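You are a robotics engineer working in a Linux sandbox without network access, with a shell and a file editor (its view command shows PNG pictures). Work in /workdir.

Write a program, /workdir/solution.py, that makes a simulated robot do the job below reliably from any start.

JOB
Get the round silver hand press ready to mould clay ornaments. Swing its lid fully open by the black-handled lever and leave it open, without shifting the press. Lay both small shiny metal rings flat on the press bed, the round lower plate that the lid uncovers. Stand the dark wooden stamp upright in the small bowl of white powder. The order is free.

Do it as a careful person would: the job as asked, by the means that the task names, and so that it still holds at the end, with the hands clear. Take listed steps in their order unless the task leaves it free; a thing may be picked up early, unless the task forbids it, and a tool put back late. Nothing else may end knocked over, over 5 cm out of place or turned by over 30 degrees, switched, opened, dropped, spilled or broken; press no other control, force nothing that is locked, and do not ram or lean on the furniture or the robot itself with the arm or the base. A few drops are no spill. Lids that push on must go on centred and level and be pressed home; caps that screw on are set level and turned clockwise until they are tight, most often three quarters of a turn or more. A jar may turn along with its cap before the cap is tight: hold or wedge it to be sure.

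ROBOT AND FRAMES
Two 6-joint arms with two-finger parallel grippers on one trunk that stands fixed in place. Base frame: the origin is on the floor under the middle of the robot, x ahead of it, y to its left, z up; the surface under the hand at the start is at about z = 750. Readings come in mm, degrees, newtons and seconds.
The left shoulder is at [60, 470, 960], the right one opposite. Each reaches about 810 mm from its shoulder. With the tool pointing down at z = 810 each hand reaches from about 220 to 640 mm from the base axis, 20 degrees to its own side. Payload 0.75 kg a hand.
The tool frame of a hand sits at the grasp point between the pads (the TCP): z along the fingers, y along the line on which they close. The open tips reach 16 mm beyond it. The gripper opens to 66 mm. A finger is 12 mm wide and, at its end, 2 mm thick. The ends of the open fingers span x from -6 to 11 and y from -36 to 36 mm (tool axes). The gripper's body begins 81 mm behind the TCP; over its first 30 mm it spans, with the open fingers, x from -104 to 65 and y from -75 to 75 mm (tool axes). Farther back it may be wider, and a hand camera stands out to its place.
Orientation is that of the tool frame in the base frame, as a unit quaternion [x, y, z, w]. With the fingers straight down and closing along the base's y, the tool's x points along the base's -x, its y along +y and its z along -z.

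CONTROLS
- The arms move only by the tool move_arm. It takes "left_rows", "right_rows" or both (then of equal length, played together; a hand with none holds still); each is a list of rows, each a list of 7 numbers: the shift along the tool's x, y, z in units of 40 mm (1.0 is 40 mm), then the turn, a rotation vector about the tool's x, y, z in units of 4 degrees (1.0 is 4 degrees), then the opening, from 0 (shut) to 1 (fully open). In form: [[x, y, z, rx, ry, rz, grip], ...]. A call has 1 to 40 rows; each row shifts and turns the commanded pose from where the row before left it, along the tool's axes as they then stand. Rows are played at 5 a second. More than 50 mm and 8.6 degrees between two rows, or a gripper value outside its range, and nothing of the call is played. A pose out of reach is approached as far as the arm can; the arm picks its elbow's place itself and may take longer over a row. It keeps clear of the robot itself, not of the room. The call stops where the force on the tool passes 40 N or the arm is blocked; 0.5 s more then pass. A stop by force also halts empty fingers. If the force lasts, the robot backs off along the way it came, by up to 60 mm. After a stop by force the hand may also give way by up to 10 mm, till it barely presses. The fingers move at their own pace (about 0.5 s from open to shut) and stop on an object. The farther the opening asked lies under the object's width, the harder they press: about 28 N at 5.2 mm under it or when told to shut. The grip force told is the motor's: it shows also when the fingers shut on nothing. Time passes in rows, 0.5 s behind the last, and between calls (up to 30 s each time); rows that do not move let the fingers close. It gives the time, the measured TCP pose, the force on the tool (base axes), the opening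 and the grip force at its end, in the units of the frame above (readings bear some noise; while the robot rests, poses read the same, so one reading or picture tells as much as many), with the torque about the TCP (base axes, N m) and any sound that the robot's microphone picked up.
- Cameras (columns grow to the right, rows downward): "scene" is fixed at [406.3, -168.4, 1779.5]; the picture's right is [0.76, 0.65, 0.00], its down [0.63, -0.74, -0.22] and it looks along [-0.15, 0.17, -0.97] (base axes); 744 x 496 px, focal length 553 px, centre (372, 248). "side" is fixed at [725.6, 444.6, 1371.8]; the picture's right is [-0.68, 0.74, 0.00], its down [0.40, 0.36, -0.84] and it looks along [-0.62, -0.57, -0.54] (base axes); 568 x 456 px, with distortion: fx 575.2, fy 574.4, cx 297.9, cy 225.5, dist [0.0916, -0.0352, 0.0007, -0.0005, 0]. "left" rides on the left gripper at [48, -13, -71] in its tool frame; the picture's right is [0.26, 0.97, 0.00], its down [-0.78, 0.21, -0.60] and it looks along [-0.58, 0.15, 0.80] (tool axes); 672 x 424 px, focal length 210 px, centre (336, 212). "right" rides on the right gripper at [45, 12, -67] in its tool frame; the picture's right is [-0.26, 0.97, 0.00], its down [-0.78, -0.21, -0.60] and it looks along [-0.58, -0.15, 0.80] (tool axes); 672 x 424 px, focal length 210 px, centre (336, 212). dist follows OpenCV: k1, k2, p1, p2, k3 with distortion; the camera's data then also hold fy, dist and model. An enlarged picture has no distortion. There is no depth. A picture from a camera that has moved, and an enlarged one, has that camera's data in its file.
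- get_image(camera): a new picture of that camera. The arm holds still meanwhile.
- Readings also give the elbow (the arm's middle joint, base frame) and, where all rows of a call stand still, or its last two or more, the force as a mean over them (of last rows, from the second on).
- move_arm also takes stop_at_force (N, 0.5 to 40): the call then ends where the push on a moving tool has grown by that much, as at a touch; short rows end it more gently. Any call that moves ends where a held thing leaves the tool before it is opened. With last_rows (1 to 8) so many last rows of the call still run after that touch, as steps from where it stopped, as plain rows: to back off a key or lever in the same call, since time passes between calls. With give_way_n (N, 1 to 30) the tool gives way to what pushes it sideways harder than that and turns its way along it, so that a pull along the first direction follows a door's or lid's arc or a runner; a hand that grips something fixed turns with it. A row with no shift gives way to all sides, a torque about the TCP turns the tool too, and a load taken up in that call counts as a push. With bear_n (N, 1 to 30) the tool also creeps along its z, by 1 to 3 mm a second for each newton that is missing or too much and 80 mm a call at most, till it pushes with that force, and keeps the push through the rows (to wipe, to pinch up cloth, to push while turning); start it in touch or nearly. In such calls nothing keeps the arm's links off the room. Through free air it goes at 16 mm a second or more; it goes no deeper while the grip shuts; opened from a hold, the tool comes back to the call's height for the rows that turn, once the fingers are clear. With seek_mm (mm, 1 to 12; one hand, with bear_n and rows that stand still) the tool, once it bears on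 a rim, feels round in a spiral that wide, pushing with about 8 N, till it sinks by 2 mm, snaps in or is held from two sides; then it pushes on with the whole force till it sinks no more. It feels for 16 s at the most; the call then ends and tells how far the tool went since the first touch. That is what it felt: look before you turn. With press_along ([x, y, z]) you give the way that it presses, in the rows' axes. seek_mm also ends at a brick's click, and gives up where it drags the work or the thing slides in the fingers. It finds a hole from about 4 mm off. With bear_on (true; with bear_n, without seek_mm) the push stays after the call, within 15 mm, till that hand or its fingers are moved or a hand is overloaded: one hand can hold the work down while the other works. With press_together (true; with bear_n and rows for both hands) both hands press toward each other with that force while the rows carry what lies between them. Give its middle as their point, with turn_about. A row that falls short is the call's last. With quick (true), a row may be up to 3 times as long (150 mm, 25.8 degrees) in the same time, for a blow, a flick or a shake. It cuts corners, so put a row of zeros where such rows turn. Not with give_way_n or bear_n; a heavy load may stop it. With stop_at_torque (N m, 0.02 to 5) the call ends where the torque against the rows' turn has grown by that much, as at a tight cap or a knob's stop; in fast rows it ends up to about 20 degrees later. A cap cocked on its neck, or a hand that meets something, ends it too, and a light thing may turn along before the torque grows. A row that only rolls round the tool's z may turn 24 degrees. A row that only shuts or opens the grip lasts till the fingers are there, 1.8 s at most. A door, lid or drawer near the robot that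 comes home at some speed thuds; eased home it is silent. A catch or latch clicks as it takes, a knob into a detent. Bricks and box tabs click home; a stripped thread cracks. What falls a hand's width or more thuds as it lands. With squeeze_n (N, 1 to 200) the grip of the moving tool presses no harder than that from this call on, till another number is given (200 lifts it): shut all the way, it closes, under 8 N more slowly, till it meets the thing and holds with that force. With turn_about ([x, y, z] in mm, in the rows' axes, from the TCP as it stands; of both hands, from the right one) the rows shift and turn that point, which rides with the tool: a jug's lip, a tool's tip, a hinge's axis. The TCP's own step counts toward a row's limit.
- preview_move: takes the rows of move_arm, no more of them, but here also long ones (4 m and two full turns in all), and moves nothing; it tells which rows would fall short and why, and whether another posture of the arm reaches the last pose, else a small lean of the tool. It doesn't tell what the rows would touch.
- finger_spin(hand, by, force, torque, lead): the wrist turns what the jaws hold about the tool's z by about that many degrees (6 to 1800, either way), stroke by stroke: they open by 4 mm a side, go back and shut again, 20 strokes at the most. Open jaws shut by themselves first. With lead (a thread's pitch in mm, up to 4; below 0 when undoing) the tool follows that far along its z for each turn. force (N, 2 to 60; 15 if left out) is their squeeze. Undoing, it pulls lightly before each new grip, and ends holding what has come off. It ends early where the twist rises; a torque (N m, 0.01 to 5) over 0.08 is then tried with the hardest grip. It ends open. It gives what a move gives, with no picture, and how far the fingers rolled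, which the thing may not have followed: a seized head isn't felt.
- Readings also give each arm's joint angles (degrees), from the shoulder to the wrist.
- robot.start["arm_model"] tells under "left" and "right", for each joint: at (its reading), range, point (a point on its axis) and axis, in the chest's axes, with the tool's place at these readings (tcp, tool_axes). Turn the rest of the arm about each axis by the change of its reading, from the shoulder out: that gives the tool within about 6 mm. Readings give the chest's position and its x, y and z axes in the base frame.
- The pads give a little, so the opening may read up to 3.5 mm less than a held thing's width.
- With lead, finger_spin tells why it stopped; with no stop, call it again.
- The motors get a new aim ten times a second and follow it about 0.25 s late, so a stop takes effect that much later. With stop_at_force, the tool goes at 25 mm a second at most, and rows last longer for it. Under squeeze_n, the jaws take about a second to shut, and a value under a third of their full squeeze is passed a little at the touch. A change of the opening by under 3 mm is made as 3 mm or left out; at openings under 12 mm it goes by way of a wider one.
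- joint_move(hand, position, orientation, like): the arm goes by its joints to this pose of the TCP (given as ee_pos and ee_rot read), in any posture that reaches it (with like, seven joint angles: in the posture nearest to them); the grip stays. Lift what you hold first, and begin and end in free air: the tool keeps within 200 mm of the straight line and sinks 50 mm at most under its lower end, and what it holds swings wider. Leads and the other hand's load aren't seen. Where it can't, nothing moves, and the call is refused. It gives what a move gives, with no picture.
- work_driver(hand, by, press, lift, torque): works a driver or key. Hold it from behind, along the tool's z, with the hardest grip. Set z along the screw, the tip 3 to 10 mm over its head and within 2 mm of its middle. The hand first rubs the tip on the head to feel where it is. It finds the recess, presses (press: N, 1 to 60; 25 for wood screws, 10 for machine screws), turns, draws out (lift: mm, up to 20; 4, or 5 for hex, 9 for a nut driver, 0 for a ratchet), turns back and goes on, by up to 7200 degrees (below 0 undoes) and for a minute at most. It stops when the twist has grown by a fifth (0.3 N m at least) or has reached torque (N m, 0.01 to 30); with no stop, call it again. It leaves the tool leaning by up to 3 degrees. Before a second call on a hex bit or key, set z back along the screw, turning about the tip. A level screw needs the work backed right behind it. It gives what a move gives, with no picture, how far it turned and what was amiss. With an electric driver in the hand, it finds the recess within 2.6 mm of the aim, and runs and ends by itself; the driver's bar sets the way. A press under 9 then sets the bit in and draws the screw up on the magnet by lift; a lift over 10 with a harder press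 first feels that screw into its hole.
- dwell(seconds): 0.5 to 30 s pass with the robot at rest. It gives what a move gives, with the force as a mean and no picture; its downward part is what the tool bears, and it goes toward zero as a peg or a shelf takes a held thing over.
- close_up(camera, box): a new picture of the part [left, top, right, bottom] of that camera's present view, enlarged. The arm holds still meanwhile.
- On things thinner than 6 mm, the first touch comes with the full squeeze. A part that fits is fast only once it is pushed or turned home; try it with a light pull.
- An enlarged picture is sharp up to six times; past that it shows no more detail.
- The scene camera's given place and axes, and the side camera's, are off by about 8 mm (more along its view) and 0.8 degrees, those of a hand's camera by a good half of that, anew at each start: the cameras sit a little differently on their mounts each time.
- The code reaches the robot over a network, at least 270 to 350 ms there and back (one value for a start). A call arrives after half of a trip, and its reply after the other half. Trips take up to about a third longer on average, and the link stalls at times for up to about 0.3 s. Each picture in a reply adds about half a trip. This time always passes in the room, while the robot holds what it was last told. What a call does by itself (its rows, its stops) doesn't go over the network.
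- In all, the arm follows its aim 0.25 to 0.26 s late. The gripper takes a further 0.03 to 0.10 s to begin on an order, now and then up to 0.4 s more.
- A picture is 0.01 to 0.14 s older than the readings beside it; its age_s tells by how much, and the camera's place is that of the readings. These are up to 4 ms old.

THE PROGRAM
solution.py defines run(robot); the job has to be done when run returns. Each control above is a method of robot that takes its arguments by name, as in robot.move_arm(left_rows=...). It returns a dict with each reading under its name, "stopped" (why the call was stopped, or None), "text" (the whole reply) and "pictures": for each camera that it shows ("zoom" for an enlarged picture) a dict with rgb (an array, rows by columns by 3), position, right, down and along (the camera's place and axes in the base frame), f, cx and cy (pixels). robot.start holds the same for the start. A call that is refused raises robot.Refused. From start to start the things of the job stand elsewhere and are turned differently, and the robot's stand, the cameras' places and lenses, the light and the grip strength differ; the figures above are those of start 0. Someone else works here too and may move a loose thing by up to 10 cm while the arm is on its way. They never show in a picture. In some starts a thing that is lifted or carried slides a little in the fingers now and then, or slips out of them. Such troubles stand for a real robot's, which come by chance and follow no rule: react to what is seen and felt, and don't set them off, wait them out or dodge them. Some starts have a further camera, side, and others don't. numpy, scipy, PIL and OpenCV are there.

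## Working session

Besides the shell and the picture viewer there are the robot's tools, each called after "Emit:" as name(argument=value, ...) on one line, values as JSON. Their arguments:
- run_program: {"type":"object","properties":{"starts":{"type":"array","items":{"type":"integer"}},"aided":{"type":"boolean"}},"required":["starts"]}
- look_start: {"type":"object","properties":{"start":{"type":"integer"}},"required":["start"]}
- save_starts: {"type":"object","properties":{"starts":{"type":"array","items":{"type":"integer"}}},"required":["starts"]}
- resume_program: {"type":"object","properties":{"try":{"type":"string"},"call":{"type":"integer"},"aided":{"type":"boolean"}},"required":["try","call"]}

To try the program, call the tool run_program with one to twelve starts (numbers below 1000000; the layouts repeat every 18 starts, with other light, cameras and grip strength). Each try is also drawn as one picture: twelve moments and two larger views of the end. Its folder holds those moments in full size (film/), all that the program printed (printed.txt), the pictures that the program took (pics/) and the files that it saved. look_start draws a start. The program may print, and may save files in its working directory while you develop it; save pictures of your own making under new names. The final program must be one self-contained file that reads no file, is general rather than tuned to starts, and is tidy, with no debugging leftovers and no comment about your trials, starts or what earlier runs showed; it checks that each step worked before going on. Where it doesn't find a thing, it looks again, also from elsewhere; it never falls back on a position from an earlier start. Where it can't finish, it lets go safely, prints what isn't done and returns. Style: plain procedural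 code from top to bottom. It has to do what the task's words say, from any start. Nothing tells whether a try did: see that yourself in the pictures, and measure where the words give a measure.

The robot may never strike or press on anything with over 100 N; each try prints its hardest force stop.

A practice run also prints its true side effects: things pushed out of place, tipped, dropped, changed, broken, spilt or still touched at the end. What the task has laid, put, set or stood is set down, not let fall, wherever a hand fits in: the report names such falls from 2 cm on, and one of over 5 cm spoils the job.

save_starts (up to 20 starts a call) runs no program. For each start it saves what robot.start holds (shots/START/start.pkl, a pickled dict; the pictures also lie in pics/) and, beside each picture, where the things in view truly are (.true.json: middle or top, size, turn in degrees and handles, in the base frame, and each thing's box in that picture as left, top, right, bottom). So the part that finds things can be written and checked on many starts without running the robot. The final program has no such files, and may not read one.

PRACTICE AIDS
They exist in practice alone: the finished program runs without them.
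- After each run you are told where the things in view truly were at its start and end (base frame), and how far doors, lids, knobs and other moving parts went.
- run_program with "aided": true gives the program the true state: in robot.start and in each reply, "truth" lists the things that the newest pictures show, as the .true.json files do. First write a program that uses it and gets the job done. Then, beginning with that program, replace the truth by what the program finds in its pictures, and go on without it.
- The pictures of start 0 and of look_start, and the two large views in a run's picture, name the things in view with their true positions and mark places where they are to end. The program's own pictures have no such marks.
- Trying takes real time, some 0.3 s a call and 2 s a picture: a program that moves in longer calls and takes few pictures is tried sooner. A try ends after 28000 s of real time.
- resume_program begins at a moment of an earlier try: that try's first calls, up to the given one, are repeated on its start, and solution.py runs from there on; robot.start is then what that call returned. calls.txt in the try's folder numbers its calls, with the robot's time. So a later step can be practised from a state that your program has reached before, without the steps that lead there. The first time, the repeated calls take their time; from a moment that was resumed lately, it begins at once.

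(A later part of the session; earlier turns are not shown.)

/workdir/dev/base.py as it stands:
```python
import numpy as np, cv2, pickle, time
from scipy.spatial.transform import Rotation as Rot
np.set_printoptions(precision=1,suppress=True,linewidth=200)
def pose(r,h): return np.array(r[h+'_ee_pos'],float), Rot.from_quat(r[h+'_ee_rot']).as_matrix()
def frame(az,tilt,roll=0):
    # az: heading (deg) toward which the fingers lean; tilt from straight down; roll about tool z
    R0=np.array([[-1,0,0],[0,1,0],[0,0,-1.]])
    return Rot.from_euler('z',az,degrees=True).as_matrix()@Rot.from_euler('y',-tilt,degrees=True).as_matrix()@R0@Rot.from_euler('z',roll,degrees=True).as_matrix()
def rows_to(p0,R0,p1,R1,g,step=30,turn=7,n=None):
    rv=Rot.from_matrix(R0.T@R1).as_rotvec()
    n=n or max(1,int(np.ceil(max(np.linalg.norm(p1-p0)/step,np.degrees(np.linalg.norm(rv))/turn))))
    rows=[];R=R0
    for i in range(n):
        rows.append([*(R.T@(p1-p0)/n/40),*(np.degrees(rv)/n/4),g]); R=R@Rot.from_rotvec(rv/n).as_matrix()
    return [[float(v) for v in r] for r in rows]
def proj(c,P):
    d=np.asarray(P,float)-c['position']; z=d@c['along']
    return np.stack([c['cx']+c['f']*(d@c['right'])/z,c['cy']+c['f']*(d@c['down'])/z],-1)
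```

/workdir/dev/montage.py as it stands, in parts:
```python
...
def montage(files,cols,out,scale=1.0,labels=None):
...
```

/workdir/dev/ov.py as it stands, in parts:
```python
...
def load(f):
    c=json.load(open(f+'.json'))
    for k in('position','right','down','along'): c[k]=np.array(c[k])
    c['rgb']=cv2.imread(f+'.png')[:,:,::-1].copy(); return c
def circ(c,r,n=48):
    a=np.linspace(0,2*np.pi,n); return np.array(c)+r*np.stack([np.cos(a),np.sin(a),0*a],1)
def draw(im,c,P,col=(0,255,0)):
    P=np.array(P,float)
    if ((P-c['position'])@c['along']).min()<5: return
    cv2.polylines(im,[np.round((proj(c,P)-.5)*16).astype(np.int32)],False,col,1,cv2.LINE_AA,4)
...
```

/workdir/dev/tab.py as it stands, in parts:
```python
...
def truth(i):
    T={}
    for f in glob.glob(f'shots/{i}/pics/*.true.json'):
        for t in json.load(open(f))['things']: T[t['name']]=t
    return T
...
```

View /workdir/dev/m2.png

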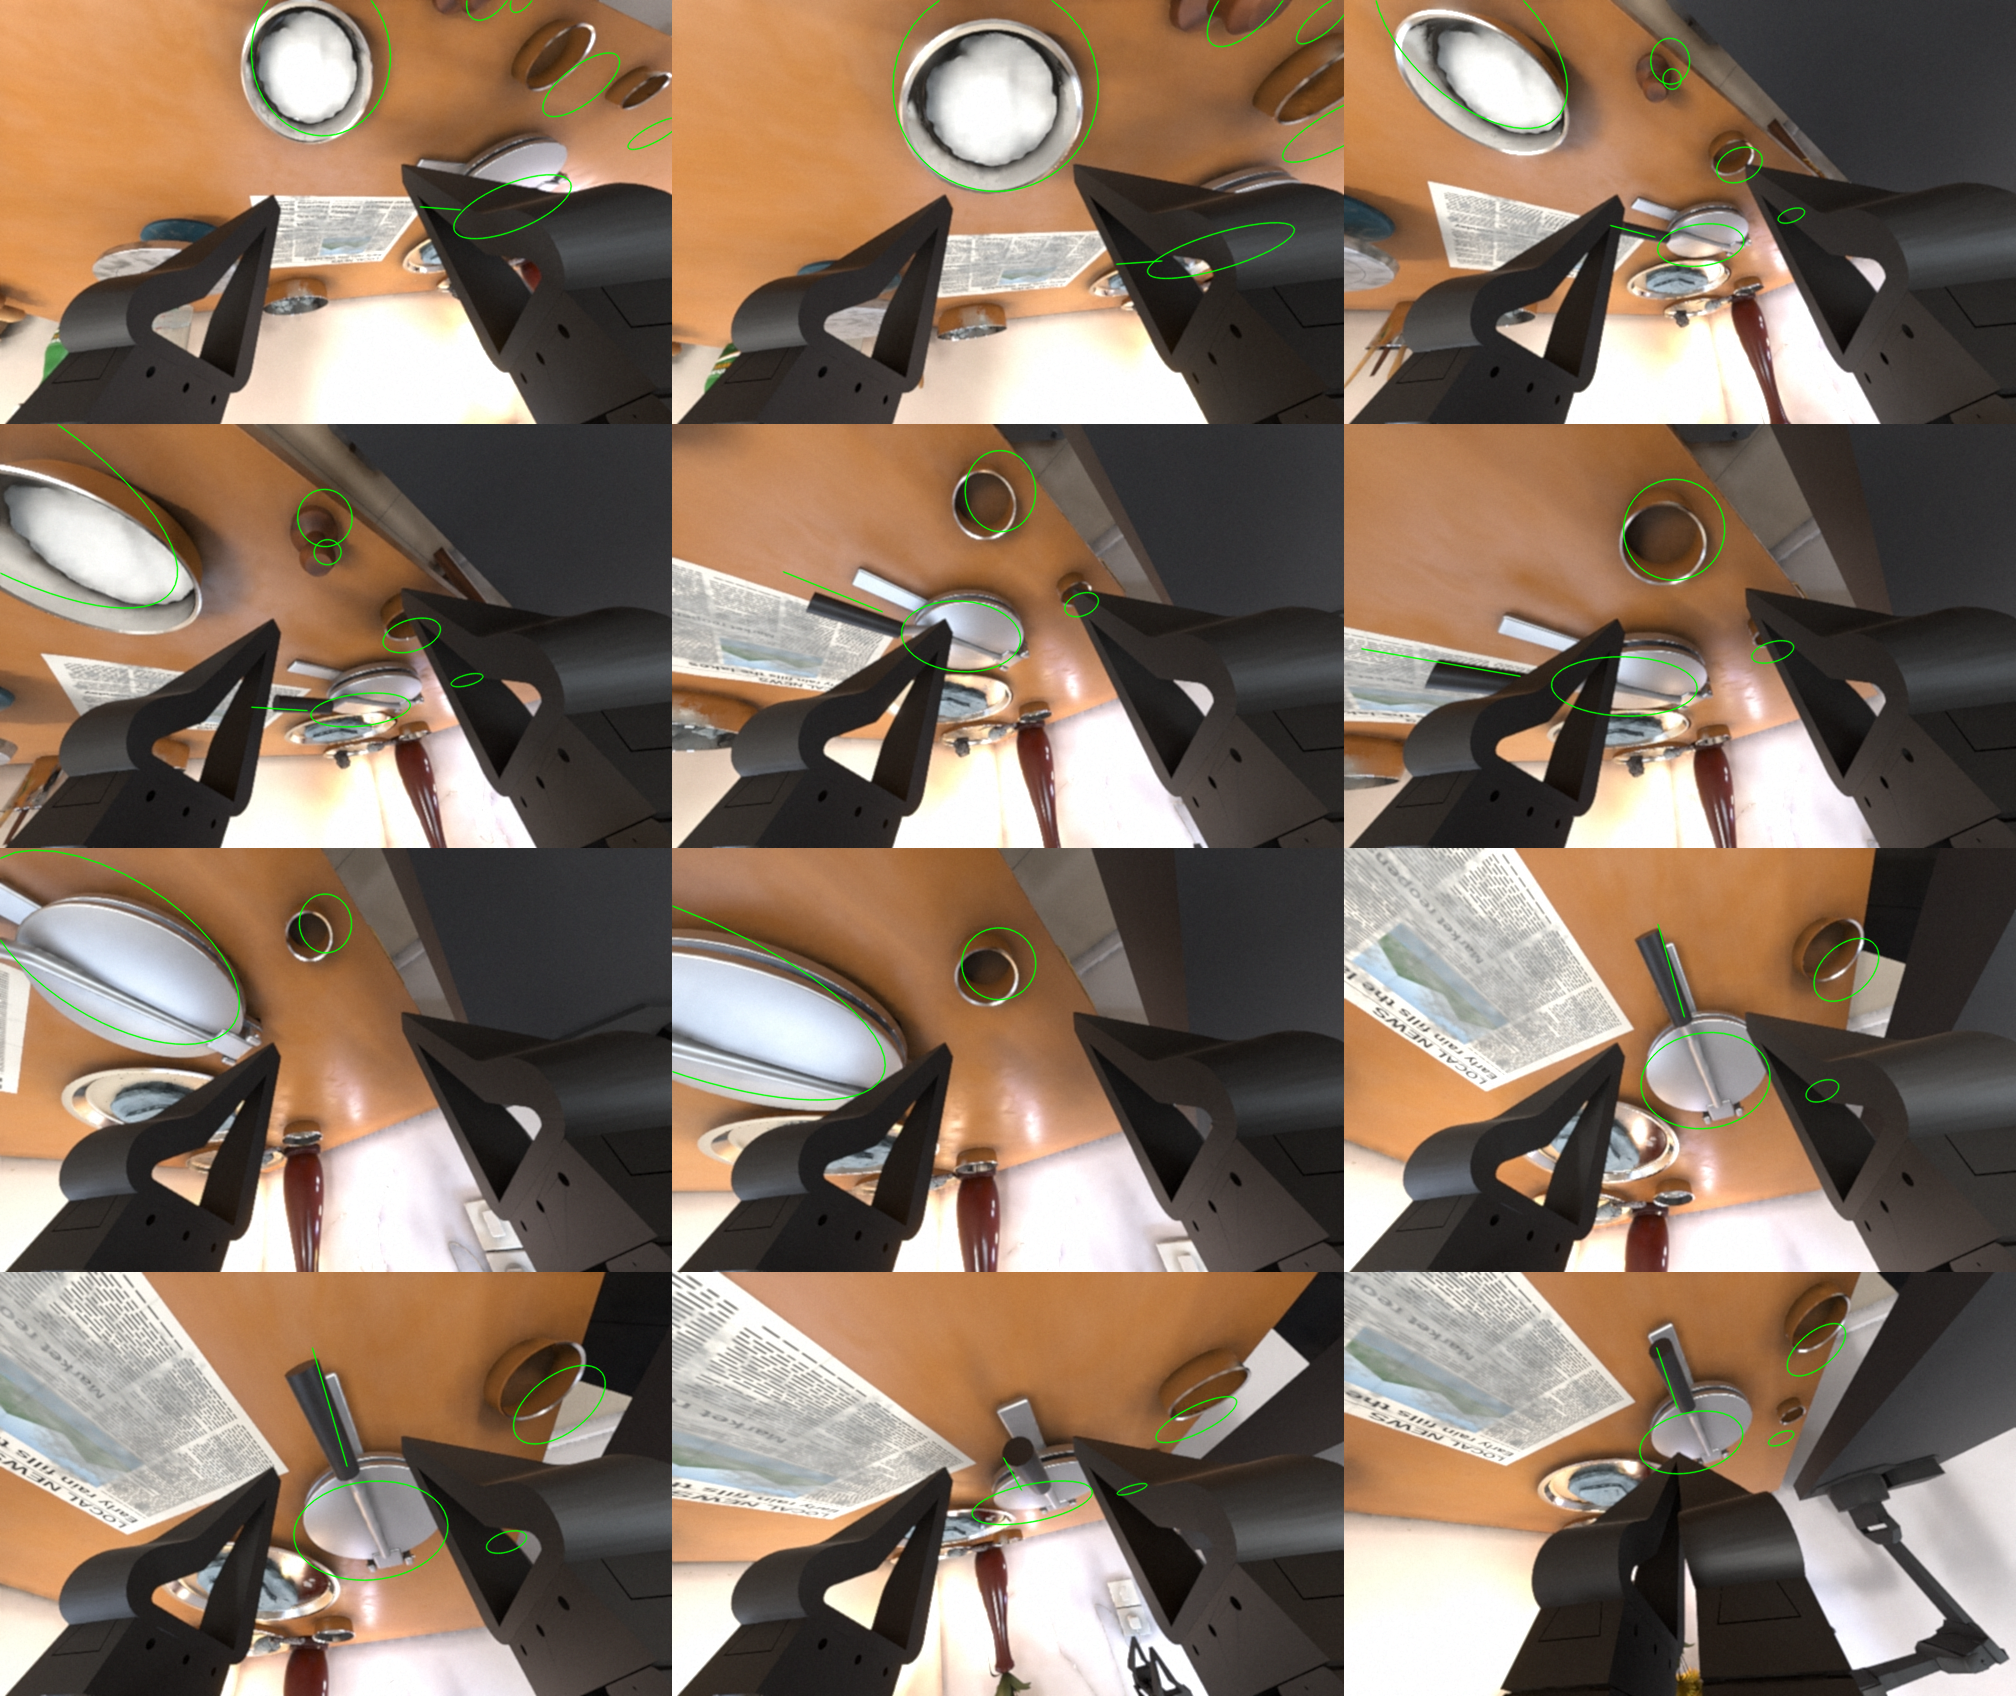

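```bash
cd /workdir; cat > dev/pnp.py <<'E'
import sys,json; sys.path.insert(0,'dev')
from ov import *
from scipy.optimize import least_squares, minimize
from scipy import ndimage as ndi
def moved(c,x):
    R=Rot.from_rotvec(np.radians(x[3:6])).as_matrix(); d=dict(c)
    d['position']=c['position']+x[:3]
    for k in('right','down','along'): d[k]=R@c[k]
    return d
def model(T):
    cs=[]
    b=np.array(T['press bed']['top']); o=b-[410,40,771]
    cs.append(circ([*T['small ring form']['centre'][:2],775],20.5,40))
    cs.append(circ([*T['middle ring form']['centre'][:2],775],27.5,40))
    cs.append(circ([*T['chalk bowl']['top'][:2],786],52.5,50))
    cs.append(circ([b[0],b[1],788],80,60))
    N=np.array([[482,-42,751],[499,-362,751],[768,-348,751],[751,-28,751.]])+o
    for i in range(4): cs.append(np.linspace(N[i],N[(i+1)%4],25))
    P=np.vstack([c[:-1]/2+c[1:]/2 for c in cs]); D=np.vstack([np.diff(c,axis=0) for c in cs])
    return cs,P,D
def fit(c,T,x0=None,tries=12):
    cs,P,D=model(T)
    im=np.log(c['rgb'].astype(np.float32)+20); f=im[...,2]-im[...,0]
    dark=ndi.binary_dilation(ndi.binary_opening(c['rgb'].max(2)<75,iterations=3),iterations=5)
    H,W=f.shape
    def maps(s):
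        g=ndi.gaussian_filter(f,1.0); gx=ndi.sobel(g,1)/8; gy=ndi.sobel(g,0)/8
        m=np.hypot(gx,gy)+1e-6; w=np.minimum(m,.12)/.12*~dark
        return [ndi.gaussian_filter(w*a,s) for a in(gx*gx/m**2,2*gx*gy/m**2,gy*gy/m**2)]
    def sc(x,M):
        d=moved(c,x); ok=(P-d['position'])@d['along']>30
        u=proj(d,P[ok])-.5; t=proj(d,P[ok]+D[ok]*.01)-.5-u; L=np.linalg.norm(t,axis=1); t/=L[:,None]
        v=[ndi.map_coordinates(m,[u[:,1],u[:,0]],order=1) for m in M]
        return -np.sum(v[0]*t[:,1]**2-v[1]*t[:,0]*t[:,1]+v[2]*t[:,0]**2)
    Ms=[maps(s) for s in(5,2.5,.8)]; rng=np.random.default_rng(0); best=[]
    S=np.array([10,10,10,3,3,3.])
    for k in range(tries):
        x=(np.zeros(6) if x0 is None else x0)+(k>0)*rng.normal(size=6)*S
        for M in Ms: r=minimize(lambda y:sc(y*S,M),x/S,method='BFGS',options=dict(eps=1e-2,maxiter=40)); x=r.x*S
        best.append((r.fun,x))
    best.sort(key=lambda b:b[0]); return best[0]
if __name__=='__main__':
    T=truth(0); d='runs/002_start0/pics/'; ims=[]
    for i in (0,18,20,24,26,30,32,36,38,42,44,51):
        c=load(d+'%03d_right'%i); s,x=fit(c,T,np.array([0,0,15,0,0,0.]))
        print(i,c['position'],round(s,1),x)
        im=c['rgb'][:,:,::-1].copy()
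        for q in model(T)[0]: draw(im,moved(c,x),q)
        ims.append(im)
    montage(ims,3,'dev/m2.png',1)
E
time python3 dev/pnp.py
```

```text
0 [ 219.  -107.8 1194.5] -164.7 [-13.9   0.2  11.9   3.6   1.7  -3.8]
18 [ 258.6 -322.8  974.6] -122.6 [-15.6   3.1  10.5   4.3   0.8  -6.6]
20 [ 260.3 -321.7  896.7] -91.4 [-13.5  -1.    2.1   4.5  -0.4  -7.8]
24 [ 191.2 -240.3  977.1] -115.8 [-15.2  -2.7   8.9   3.8   2.   -6.7]
26 [ 191.8 -235.1  898.6] -222.8 [-2142.6   -70.6  -121.3     8.6    -8.6   -43.1]
30 [ 218.8 -111.1  967.4] -80.4 [-13.7  -5.6  17.    3.1   3.3  -6.8]
32 [ 219.7 -107.8  891. ] -56.2 [-15.5  -7.4  14.7   3.7   2.5  -7.7]
36 [223.6  44.5 966. ] -71.3 [-9.7 -5.8 13.8  2.4  3.6 -5.4]
38 [224.   47.8 890.9] -44.7 [-10.  -12.   18.2   3.2   4.2  -4.8]
42 [ 395.9 -146.   983.5] -90.6 [-8.  -6.5 13.8  2.8  1.2 -5.8]
44 [ 396.7 -147.5  931.2] -71.6 [-9.6 -8.4 12.7  3.2  1.  -6.2]
51 [ 395.6 -239.7  973. ] -91.5 [-5.2 -9.6 13.9  1.7  2.  -6.9]
real	0m24.216s
user	0m23.092s
sys	0m0.264s
```

View /workdir/dev/m2.png

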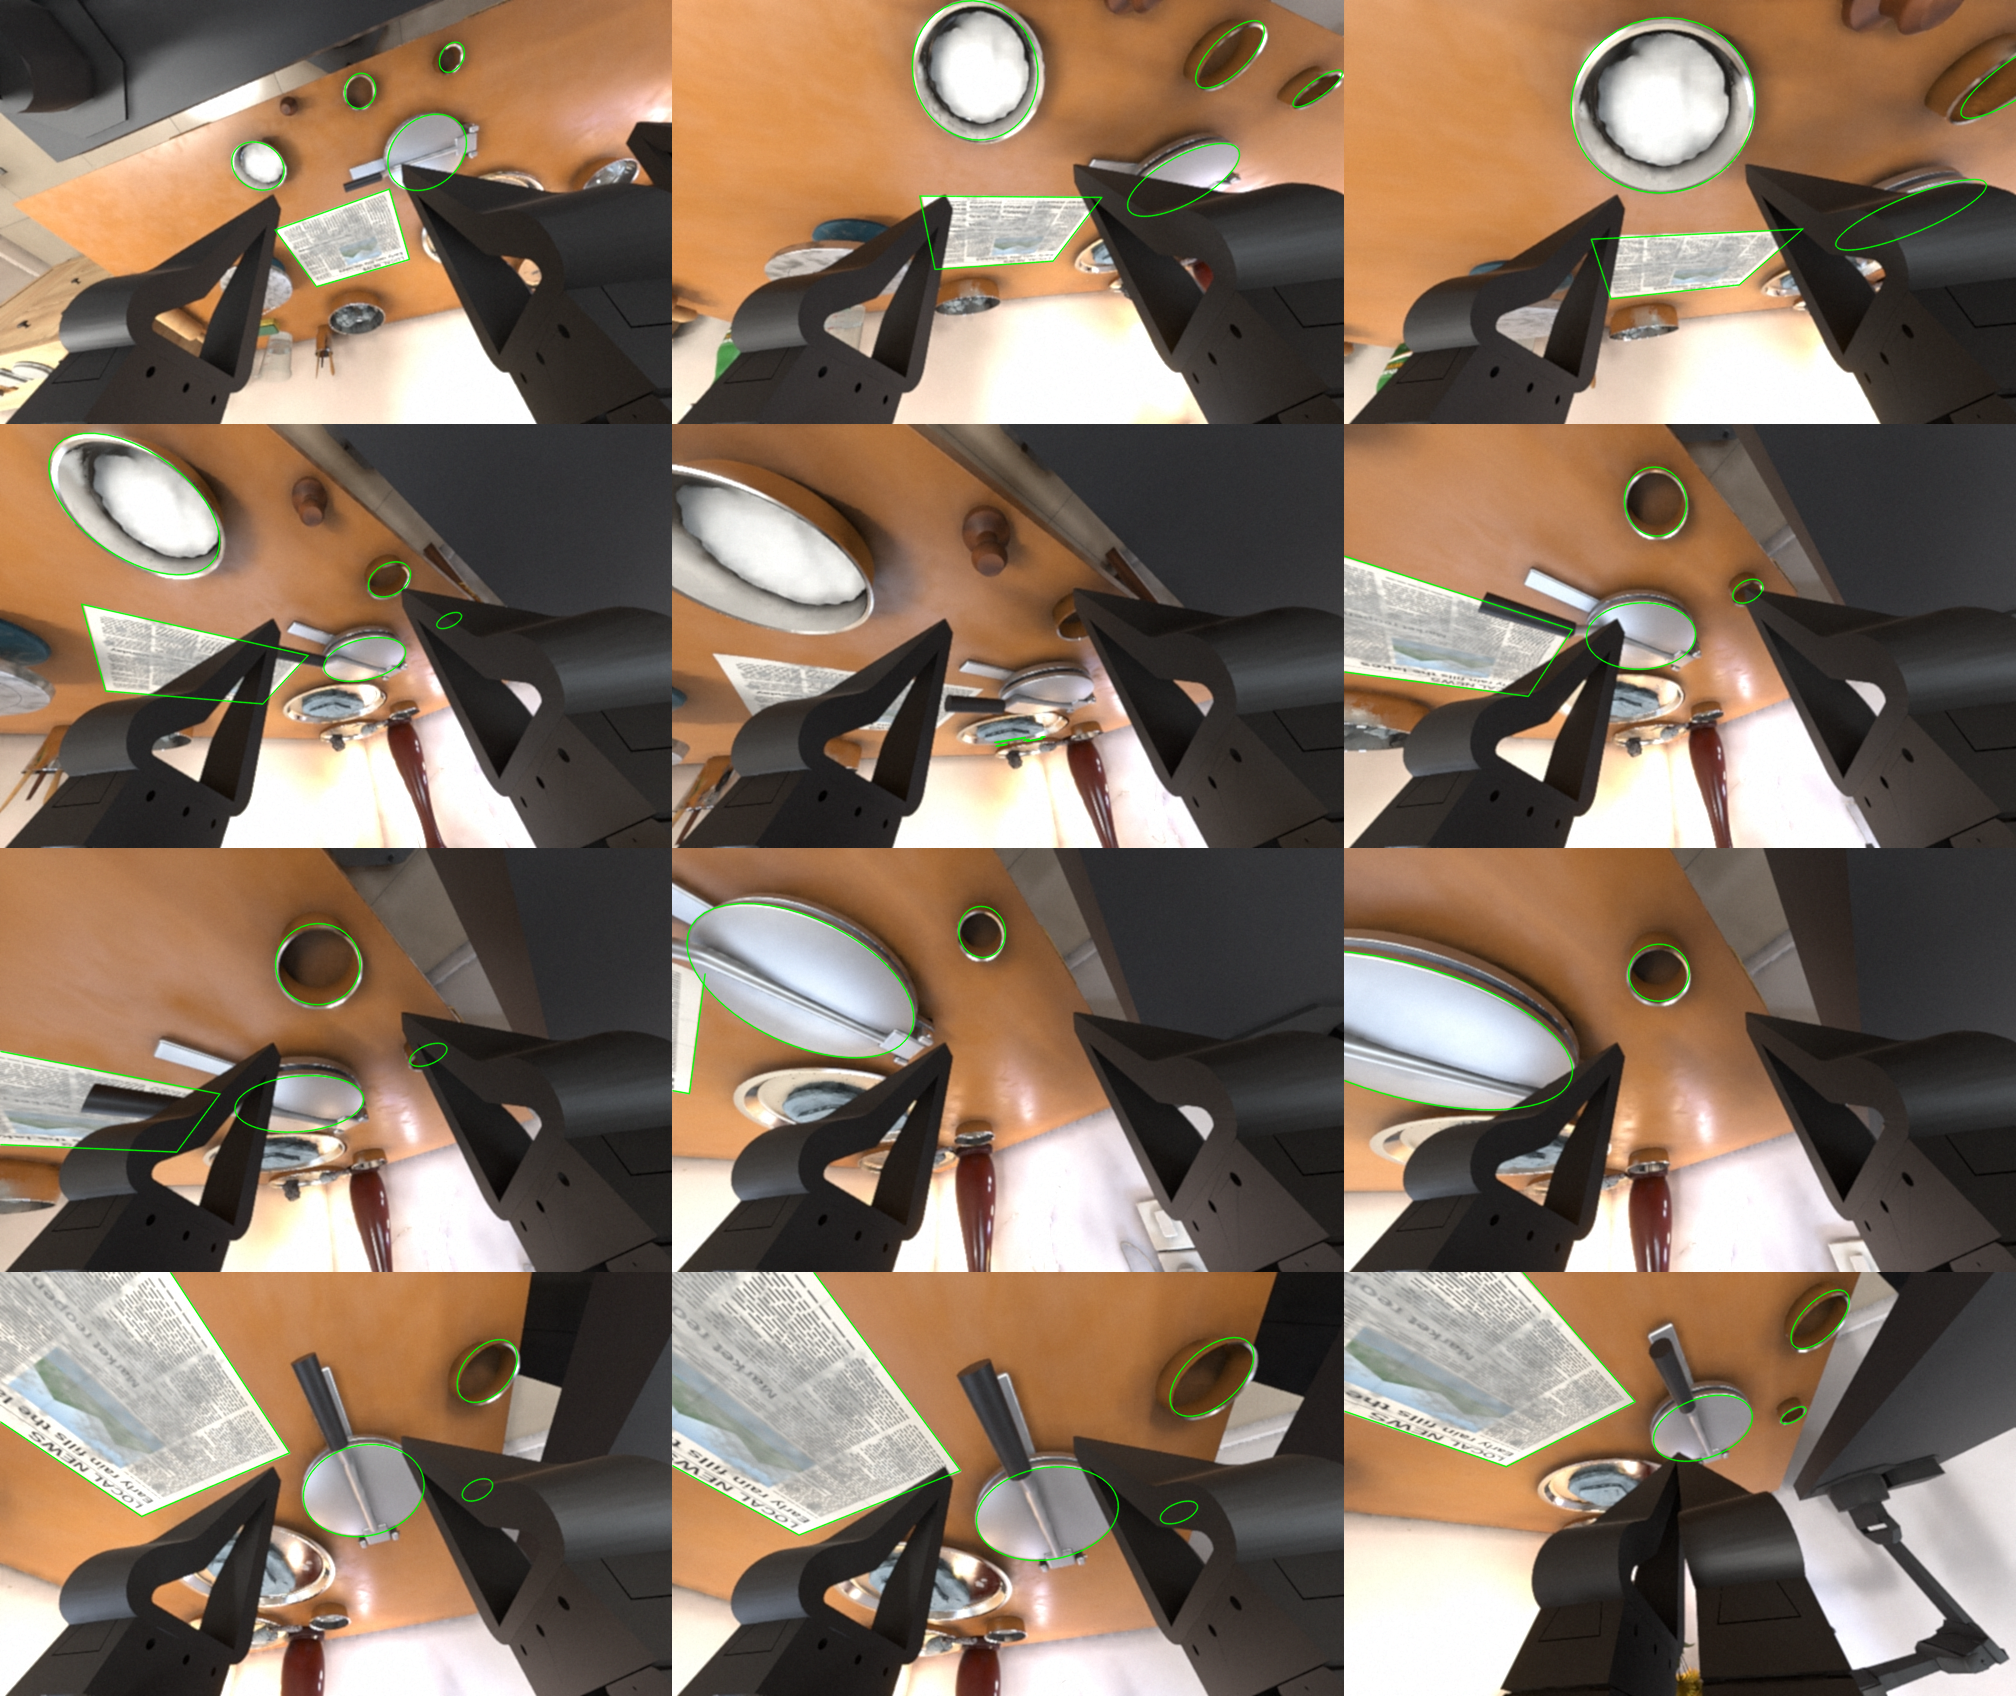

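```bash
cd /workdir; cat > dev/pnp2.py <<'E'
import sys; sys.path.insert(0,'dev')
from pnp import *
ims=[];out={}
for i in range(18):
    T=truth(i); s=pickle.load(open(f'shots/{i}/start.pkl','rb'))
    for h in('left','right'):
        c=s['pictures'][h]; p,R=pose(s,h)
        C=np.stack([c['right'],c['down'],c['along']],1)
        sc,x=fit(c,T,None,8); out[i,h]=x
        print(i,h,'mount',R.T@(c['position']-p),np.round(R.T@c['along'],2).tolist(),np.round(R.T@c['right'],2).tolist(),round(sc),'err',x[:3],x[3:],'tool',R.T@x[:3],R.T@x[3:],flush=True)
        im=c['rgb'][:,:,::-1].copy()
        for q in model(T)[0]: draw(im,moved(c,x),q)
        op=33
        for sy in(-1,1): draw(im,c,[p+R@[a,sy*op,16] for a in(-6,6)],(0,0,255))
        ims.append(im)
montage(ims[:18],3,'dev/m1.png',1,[f'{i//2}' for i in range(18)])
montage(ims[18:],3,'dev/m2.png',1,[f'{9+i//2}' for i in range(18)])
E
time python3 dev/pnp2.py
```

```text
0 left mount [ 47.9 -12.4 -71.6] [-0.58, 0.15, 0.8] [0.26, 0.97, 0.0] -116 err [ 6.8  7.7 -9.9] [-3.6  0.7 -5.2] tool [-6.9  7.6  9.9] [3.6 0.6 5.2]
0 right mount [ 45.4  12.2 -66.7] [-0.58, -0.15, 0.8] [-0.25, 0.97, 0.0] -164 err [-11.8   5.3  12.6] [ 3.1  1.9 -4. ] tool [ 11.8   5.1 -12.6] [-3.1  1.9  3.9]
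1 left mount [ 48.  -12.3 -71.7] [-0.58, 0.15, 0.8] [0.26, 0.97, 0.0] -105 err [ 6.4 -0.9 -6.3] [-2.4  1.3  4. ] tool [-6.5 -1.   6.3] [ 2.4  1.4 -3.9]
1 right mount [ 48.   12.8 -70.9] [-0.58, -0.15, 0.8] [-0.25, 0.97, 0.0] -139 err [-3.1 -8.5 10.6] [ 5.   4.8 -1.6] tool [  3.1  -8.6 -10.5] [-5.   4.8  1.6]
2 left mount [ 48.  -12.5 -71.4] [-0.58, 0.15, 0.8] [0.26, 0.97, 0.0] -125 err [-1.5  0.3  3.8] [-4.5  1.5  3.1] tool [ 1.5  0.4 -3.8] [ 4.5  1.5 -3.1]
2 right mount [ 47.7  12.9 -71.3] [-0.58, -0.15, 0.8] [-0.26, 0.97, 0.0] -158 err [-1.6 -3.7  4. ] [ 1.4 -0.3 -0.1] tool [ 1.6 -3.8 -4. ] [-1.4 -0.3  0.1]
3 left mount [ 47.7 -12.8 -71.4] [-0.58, 0.15, 0.8] [0.26, 0.97, 0.0] -103 err [ 1.9  0.6 -2.5] [ 1.1 -1.7 -0.8] tool [-1.9  0.6  2.5] [-1.1 -1.7  0.8]
3 right mount [ 48.   13.  -71.1] [-0.58, -0.15, 0.8] [-0.26, 0.97, 0.0] -145 err [ 3.7 -3.8 -7.7] [-1.3 -0.4  2.7] tool [-3.8 -3.7  7.7] [ 1.3 -0.4 -2.7]
4 left mount [ 47.9 -12.3 -71.3] [-0.58, 0.15, 0.8] [0.25, 0.97, 0.0] -104 err [  8.6   9.9 -12.1] [-2.7 -0.6 -1.1] tool [-8.7  9.8 12.1] [ 2.7 -0.6  1.2]
4 right mount [ 47.5  12.8 -71.2] [-0.58, -0.15, 0.8] [-0.26, 0.97, 0.0] -143 err [7.1 5.2 8.9] [0.5 2.8 2.3] tool [-7.   5.1 -9. ] [-0.5  2.8 -2.3]
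5 left mount [ 47.9 -12.5 -71.5] [-0.58, 0.16, 0.8] [0.26, 0.97, -0.0] -68 err [292.8  54.  165.8] [-34.   42.4 -30. ] tool [-291.    54.2 -168.8] [33.8 42.4 30.3]
5 right mount [ 48.   13.  -71.3] [-0.58, -0.15, 0.8] [-0.26, 0.97, -0.0] -135 err [ 7.3 43.8  3.6] [-6.4 -2.5 -3.7] tool [-7.4 43.8 -3.8] [ 6.4 -2.5  3.8]
6 left mount [ 48.  -12.3 -71.6] [-0.57, 0.15, 0.8] [0.26, 0.97, 0.0] -40 err [-9.5 -6.3 -8.5] [-0.6 -0.2  1.6] tool [ 9.4 -6.3  8.6] [ 0.7 -0.2 -1.6]
6 right mount [ 48.   13.  -71.3] [-0.57, -0.15, 0.8] [-0.26, 0.97, 0.0] -154 err [ 5.8 -3.  -2.1] [-1.6 -2.  -0.8] tool [-5.8 -3.   2.1] [ 1.6 -1.9  0.8]
7 left mount [ 47.8 -12.7 -71.5] [-0.58, 0.15, 0.8] [0.26, 0.97, -0.0] -104 err [ 7.8  4.2 -9.3] [-1.9  0.6 -1.1] tool [-7.8  4.1  9.3] [1.9 0.6 1.1]
7 right mount [ 48.3  12.9 -71.3] [-0.58, -0.15, 0.8] [-0.26, 0.97, 0.0] -146 err [11.9 -4.2  7.6] [-0.4  2.  -2.9] tool [-11.9  -4.2  -7.7] [0.4 2.  2.8]
8 left mount [ 47.5 -12.4 -71.6] [-0.58, 0.15, 0.8] [0.26, 0.97, 0.0] -122 err [ 6.8  1.4 -1.1] [-2.4  2.1  1.3] tool [-6.8  1.4  1.1] [ 2.4  2.1 -1.2]
8 right mount [ 47.9  13.  -71.2] [-0.58, -0.15, 0.8] [-0.26, 0.97, 0.0] -159 err [-3.6  2.3  7.8] [ 0.5 -0.3 -1.4] tool [ 3.6  2.2 -7.8] [-0.5 -0.3  1.4]
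9 left mount [ 47.8 -12.4 -71.4] [-0.58, 0.15, 0.8] [0.26, 0.97, -0.0] -53 err [-10.8   3.6  -6.7] [-5.8 -2.3  4.2] tool [10.7  3.6  6.8] [ 5.8 -2.3 -4.1]
9 right mount [ 48.2  12.7 -71.2] [-0.58, -0.15, 0.8] [-0.26, 0.97, 0.0] -137 err [ -6.1  -9.7 -12.7] [ 3.8 -1.   0.7] tool [ 6.  -9.6 12.8] [-3.8 -1.  -0.7]
10 left mount [ 48.1 -12.5 -71.5] [-0.58, 0.15, 0.8] [0.26, 0.97, 0.0] -94 err [22.7  3.1 -0. ] [2.3 0.3 0.3] tool [-22.7   3.1  -0.1] [-2.3  0.3 -0.3]
10 right mount [ 48.   12.8 -71.3] [-0.58, -0.15, 0.8] [-0.26, 0.97, -0.0] -145 err [10.2 -0.4  1.3] [-1.6 -0.5  0.5] tool [-10.2  -0.4  -1.4] [ 1.6 -0.5 -0.5]
11 left mount [ 48.  -12.3 -71.3] [-0.58, 0.15, 0.8] [0.26, 0.97, 0.0] -99 err [13.4  6.  -9.4] [ 2.1 -1.8 -0.2] tool [-13.5   5.9   9.4] [-2.1 -1.8  0.2]
11 right mount [ 48.   13.  -71.1] [-0.58, -0.15, 0.8] [-0.26, 0.97, 0.0] -134 err [14.6  4.5 -9.5] [-2.2  0.  -2.6] tool [-14.7   4.6   9.3] [2.1 0.  2.6]
12 left mount [ 47.8 -12.4 -71.5] [-0.58, 0.15, 0.8] [0.26, 0.97, -0.0] -115 err [ 11.7   9.8 -19. ] [-3.6 -1.2 -3.1] tool [-11.8   9.6  19. ] [ 3.6 -1.2  3.1]
12 right mount [ 47.9  12.8 -71.2] [-0.58, -0.15, 0.8] [-0.25, 0.97, 0.0] -179 err [10.6 -9.3 -1.4] [-0.6  0.6 -2.6] tool [-10.6  -9.2   1.5] [0.6 0.6 2.5]
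13 left mount [ 47.9 -12.7 -71.3] [-0.58, 0.15, 0.8] [0.26, 0.97, 0.0] -34 err [-269.5   74.7  -70.4] [-7.3 -9.3 17.1] tool [268.7  75.1  72.7] [  7.4  -9.2 -17.1]
13 right mount [ 48.   13.  -70.9] [-0.58, -0.15, 0.8] [-0.26, 0.97, 0.0] -147 err [-3.6  0.1 -1.4] [ 1.3 -2.4  2.6] tool [3.6 0.1 1.4] [-1.2 -2.4 -2.6]
14 left mount [ 47.9 -12.5 -71.3] [-0.58, 0.15, 0.8] [0.25, 0.97, -0.0] -117 err [2.1 6.2 0.3] [-2.9  2.3  1.3] tool [-2.   6.3 -0.2] [ 3.   2.3 -1.3]
14 right mount [ 48.3  12.9 -71.1] [-0.58, -0.15, 0.8] [-0.26, 0.97, -0.0] -167 err [-4.8 -1.8 -5.4] [ 1.9 -2.1  0.7] tool [ 4.7 -1.7  5.5] [-1.9 -2.1 -0.7]
15 left mount [ 48.  -12.7 -71.6] [-0.58, 0.16, 0.8] [0.26, 0.97, -0.0] -113 err [ 11.2   2.9 -12.3] [-0.1  0.3  5.8] tool [-11.2   2.7  12.2] [ 0.1  0.4 -5.8]
15 right mount [ 48.1  13.  -71. ] [-0.58, -0.15, 0.8] [-0.25, 0.97, -0.0] -166 err [ 3.3 -6.2  3.1] [2.7 3.7 0.7] tool [-3.3 -6.2 -3.1] [-2.7  3.7 -0.8]
16 left mount [ 47.8 -12.6 -71.3] [-0.58, 0.15, 0.8] [0.25, 0.97, 0.0] -28 err [  6.1  -3.6 -22.7] [-0.6  1.1  1.3] tool [-6.3 -3.6 22.7] [ 0.6  1.1 -1.3]
16 right mount [ 48.2  13.  -71.1] [-0.58, -0.15, 0.8] [-0.26, 0.97, 0.0] -137 err [11.3 -4.8 -4.5] [-1.2  0.7 -1.8] tool [-11.4  -4.7   4.5] [1.2 0.7 1.8]
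17 left mount [ 47.7 -12.4 -71.8] [-0.57, 0.16, 0.8] [0.26, 0.97, -0.0] -90 err [ 12.1  -5.1 -11.7] [-1.6 -0.2 -2. ] tool [-12.2  -5.2  11.5] [ 1.6 -0.3  2.1]
17 right mount [ 48.   12.9 -71.1] [-0.58, -0.15, 0.8] [-0.25, 0.97, -0.0] -162 err [ 7.  15.2 -1.1] [-1.4 -3.7 -5.1] tool [-7.1 15.2  0.9] [ 1.4 -3.6  5.1]
real	0m48.753s
user	0m46.673s
sys	0m0.363s
```

View /workdir/dev/m1.png

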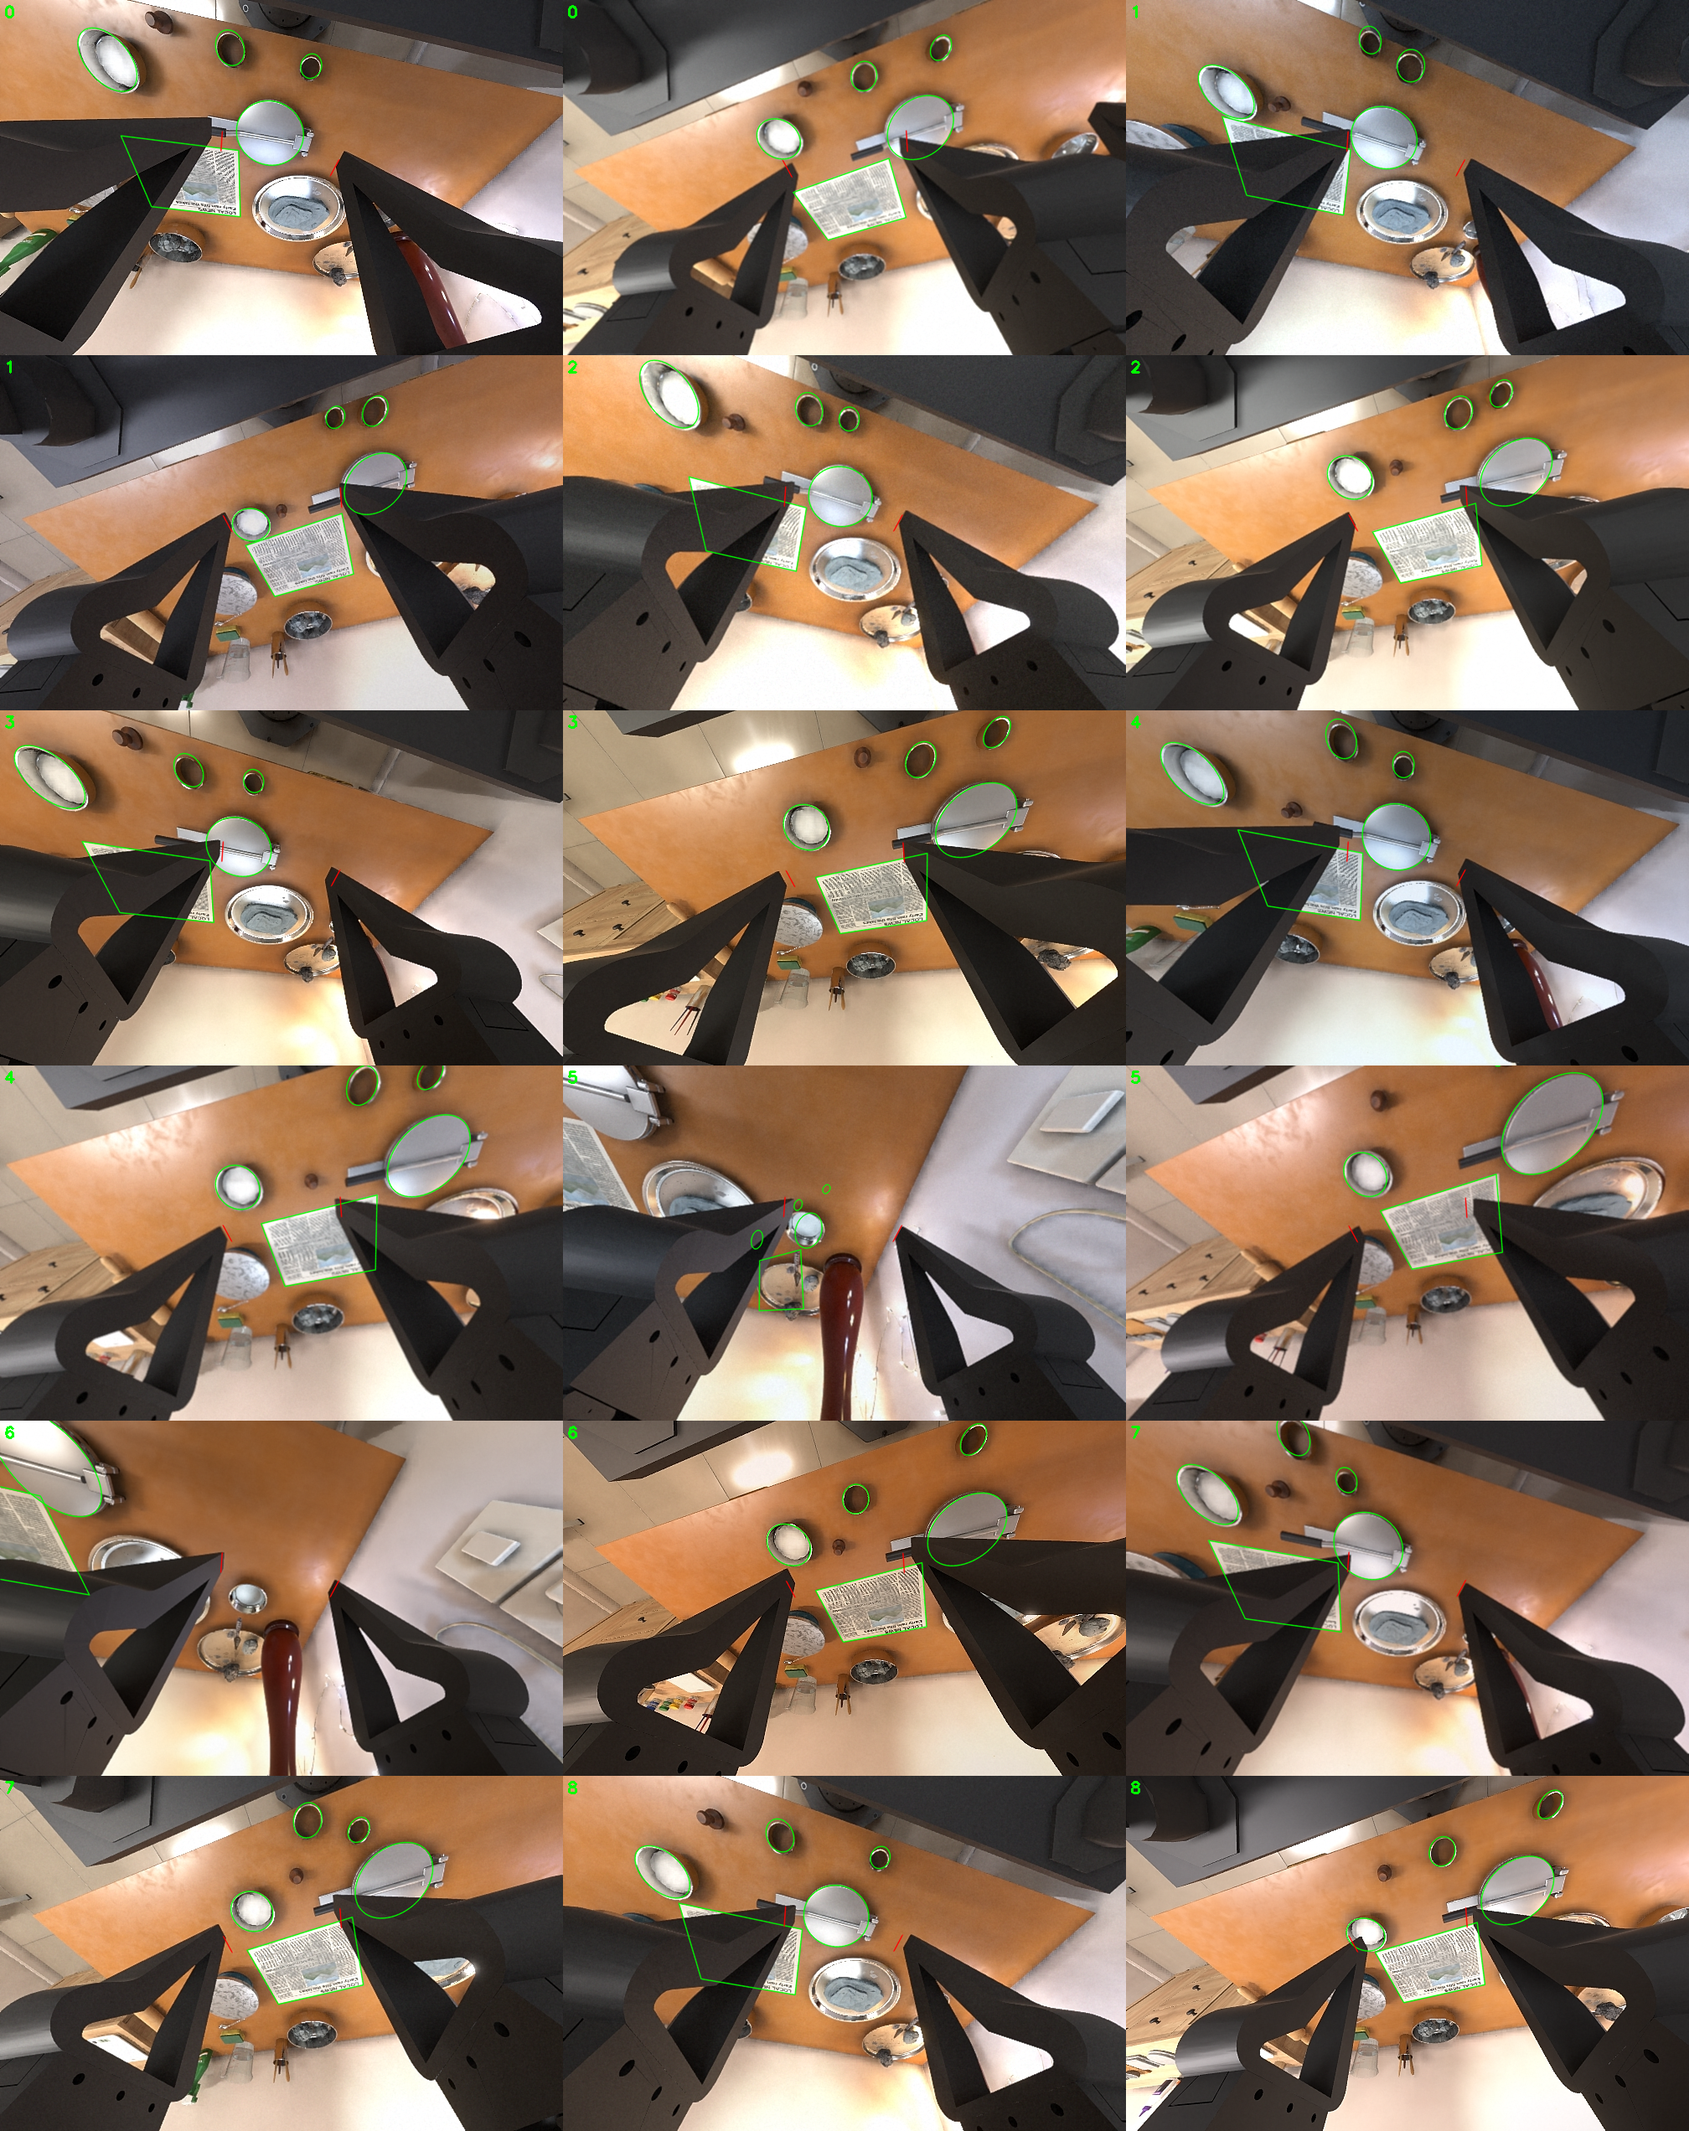

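```bash
cd /workdir; cat dev/base.py > solution.py; cat >> solution.py <<'E'
def run(robot):
    s=robot.start
    T={t['name']:t for t in s['truth']}
    cmd={h:pose(s,h) for h in('left','right')}
    log=[]
    def go(h,p,R,g=1,**k):
        p=np.array(p,float)
        r=robot.move_arm(**{h+'_rows':rows_to(*cmd[h],p,R,g,n=k.pop('n',None))},**k); cmd[h]=(p,R)
        q,Q=pose(r,h)
        print(h,'cmd',p,'err',q-p,np.degrees(Rot.from_matrix(Q@R.T).as_rotvec()),'F',r[h+'_ft_force'],'op',r[h+'_opening'],r[h+'_gripper_force'],r['stopped'],'t',r['time'])
        return r
    def pic(h,box=None):
        r=robot.close_up(camera=h,box=box) if box else robot.get_image(camera=h)
        c=r['pictures']['zoom' if box else h]
        log.append((h,last,c))
    last=go('left',[330,330,1000],frame(-25,0))
    last=go('right',[350,-500,1000],frame(-20,-10))
    for h in('left','right'):
        for g in(1,.75,.5,.25,0):
            last=go(h,*cmd[h],g,n=3)
            pic(h); pic(h,[224,130,448,271])
    pickle.dump(log,open('fingers.pkl','wb'))
E
```

```text
(no output)
```

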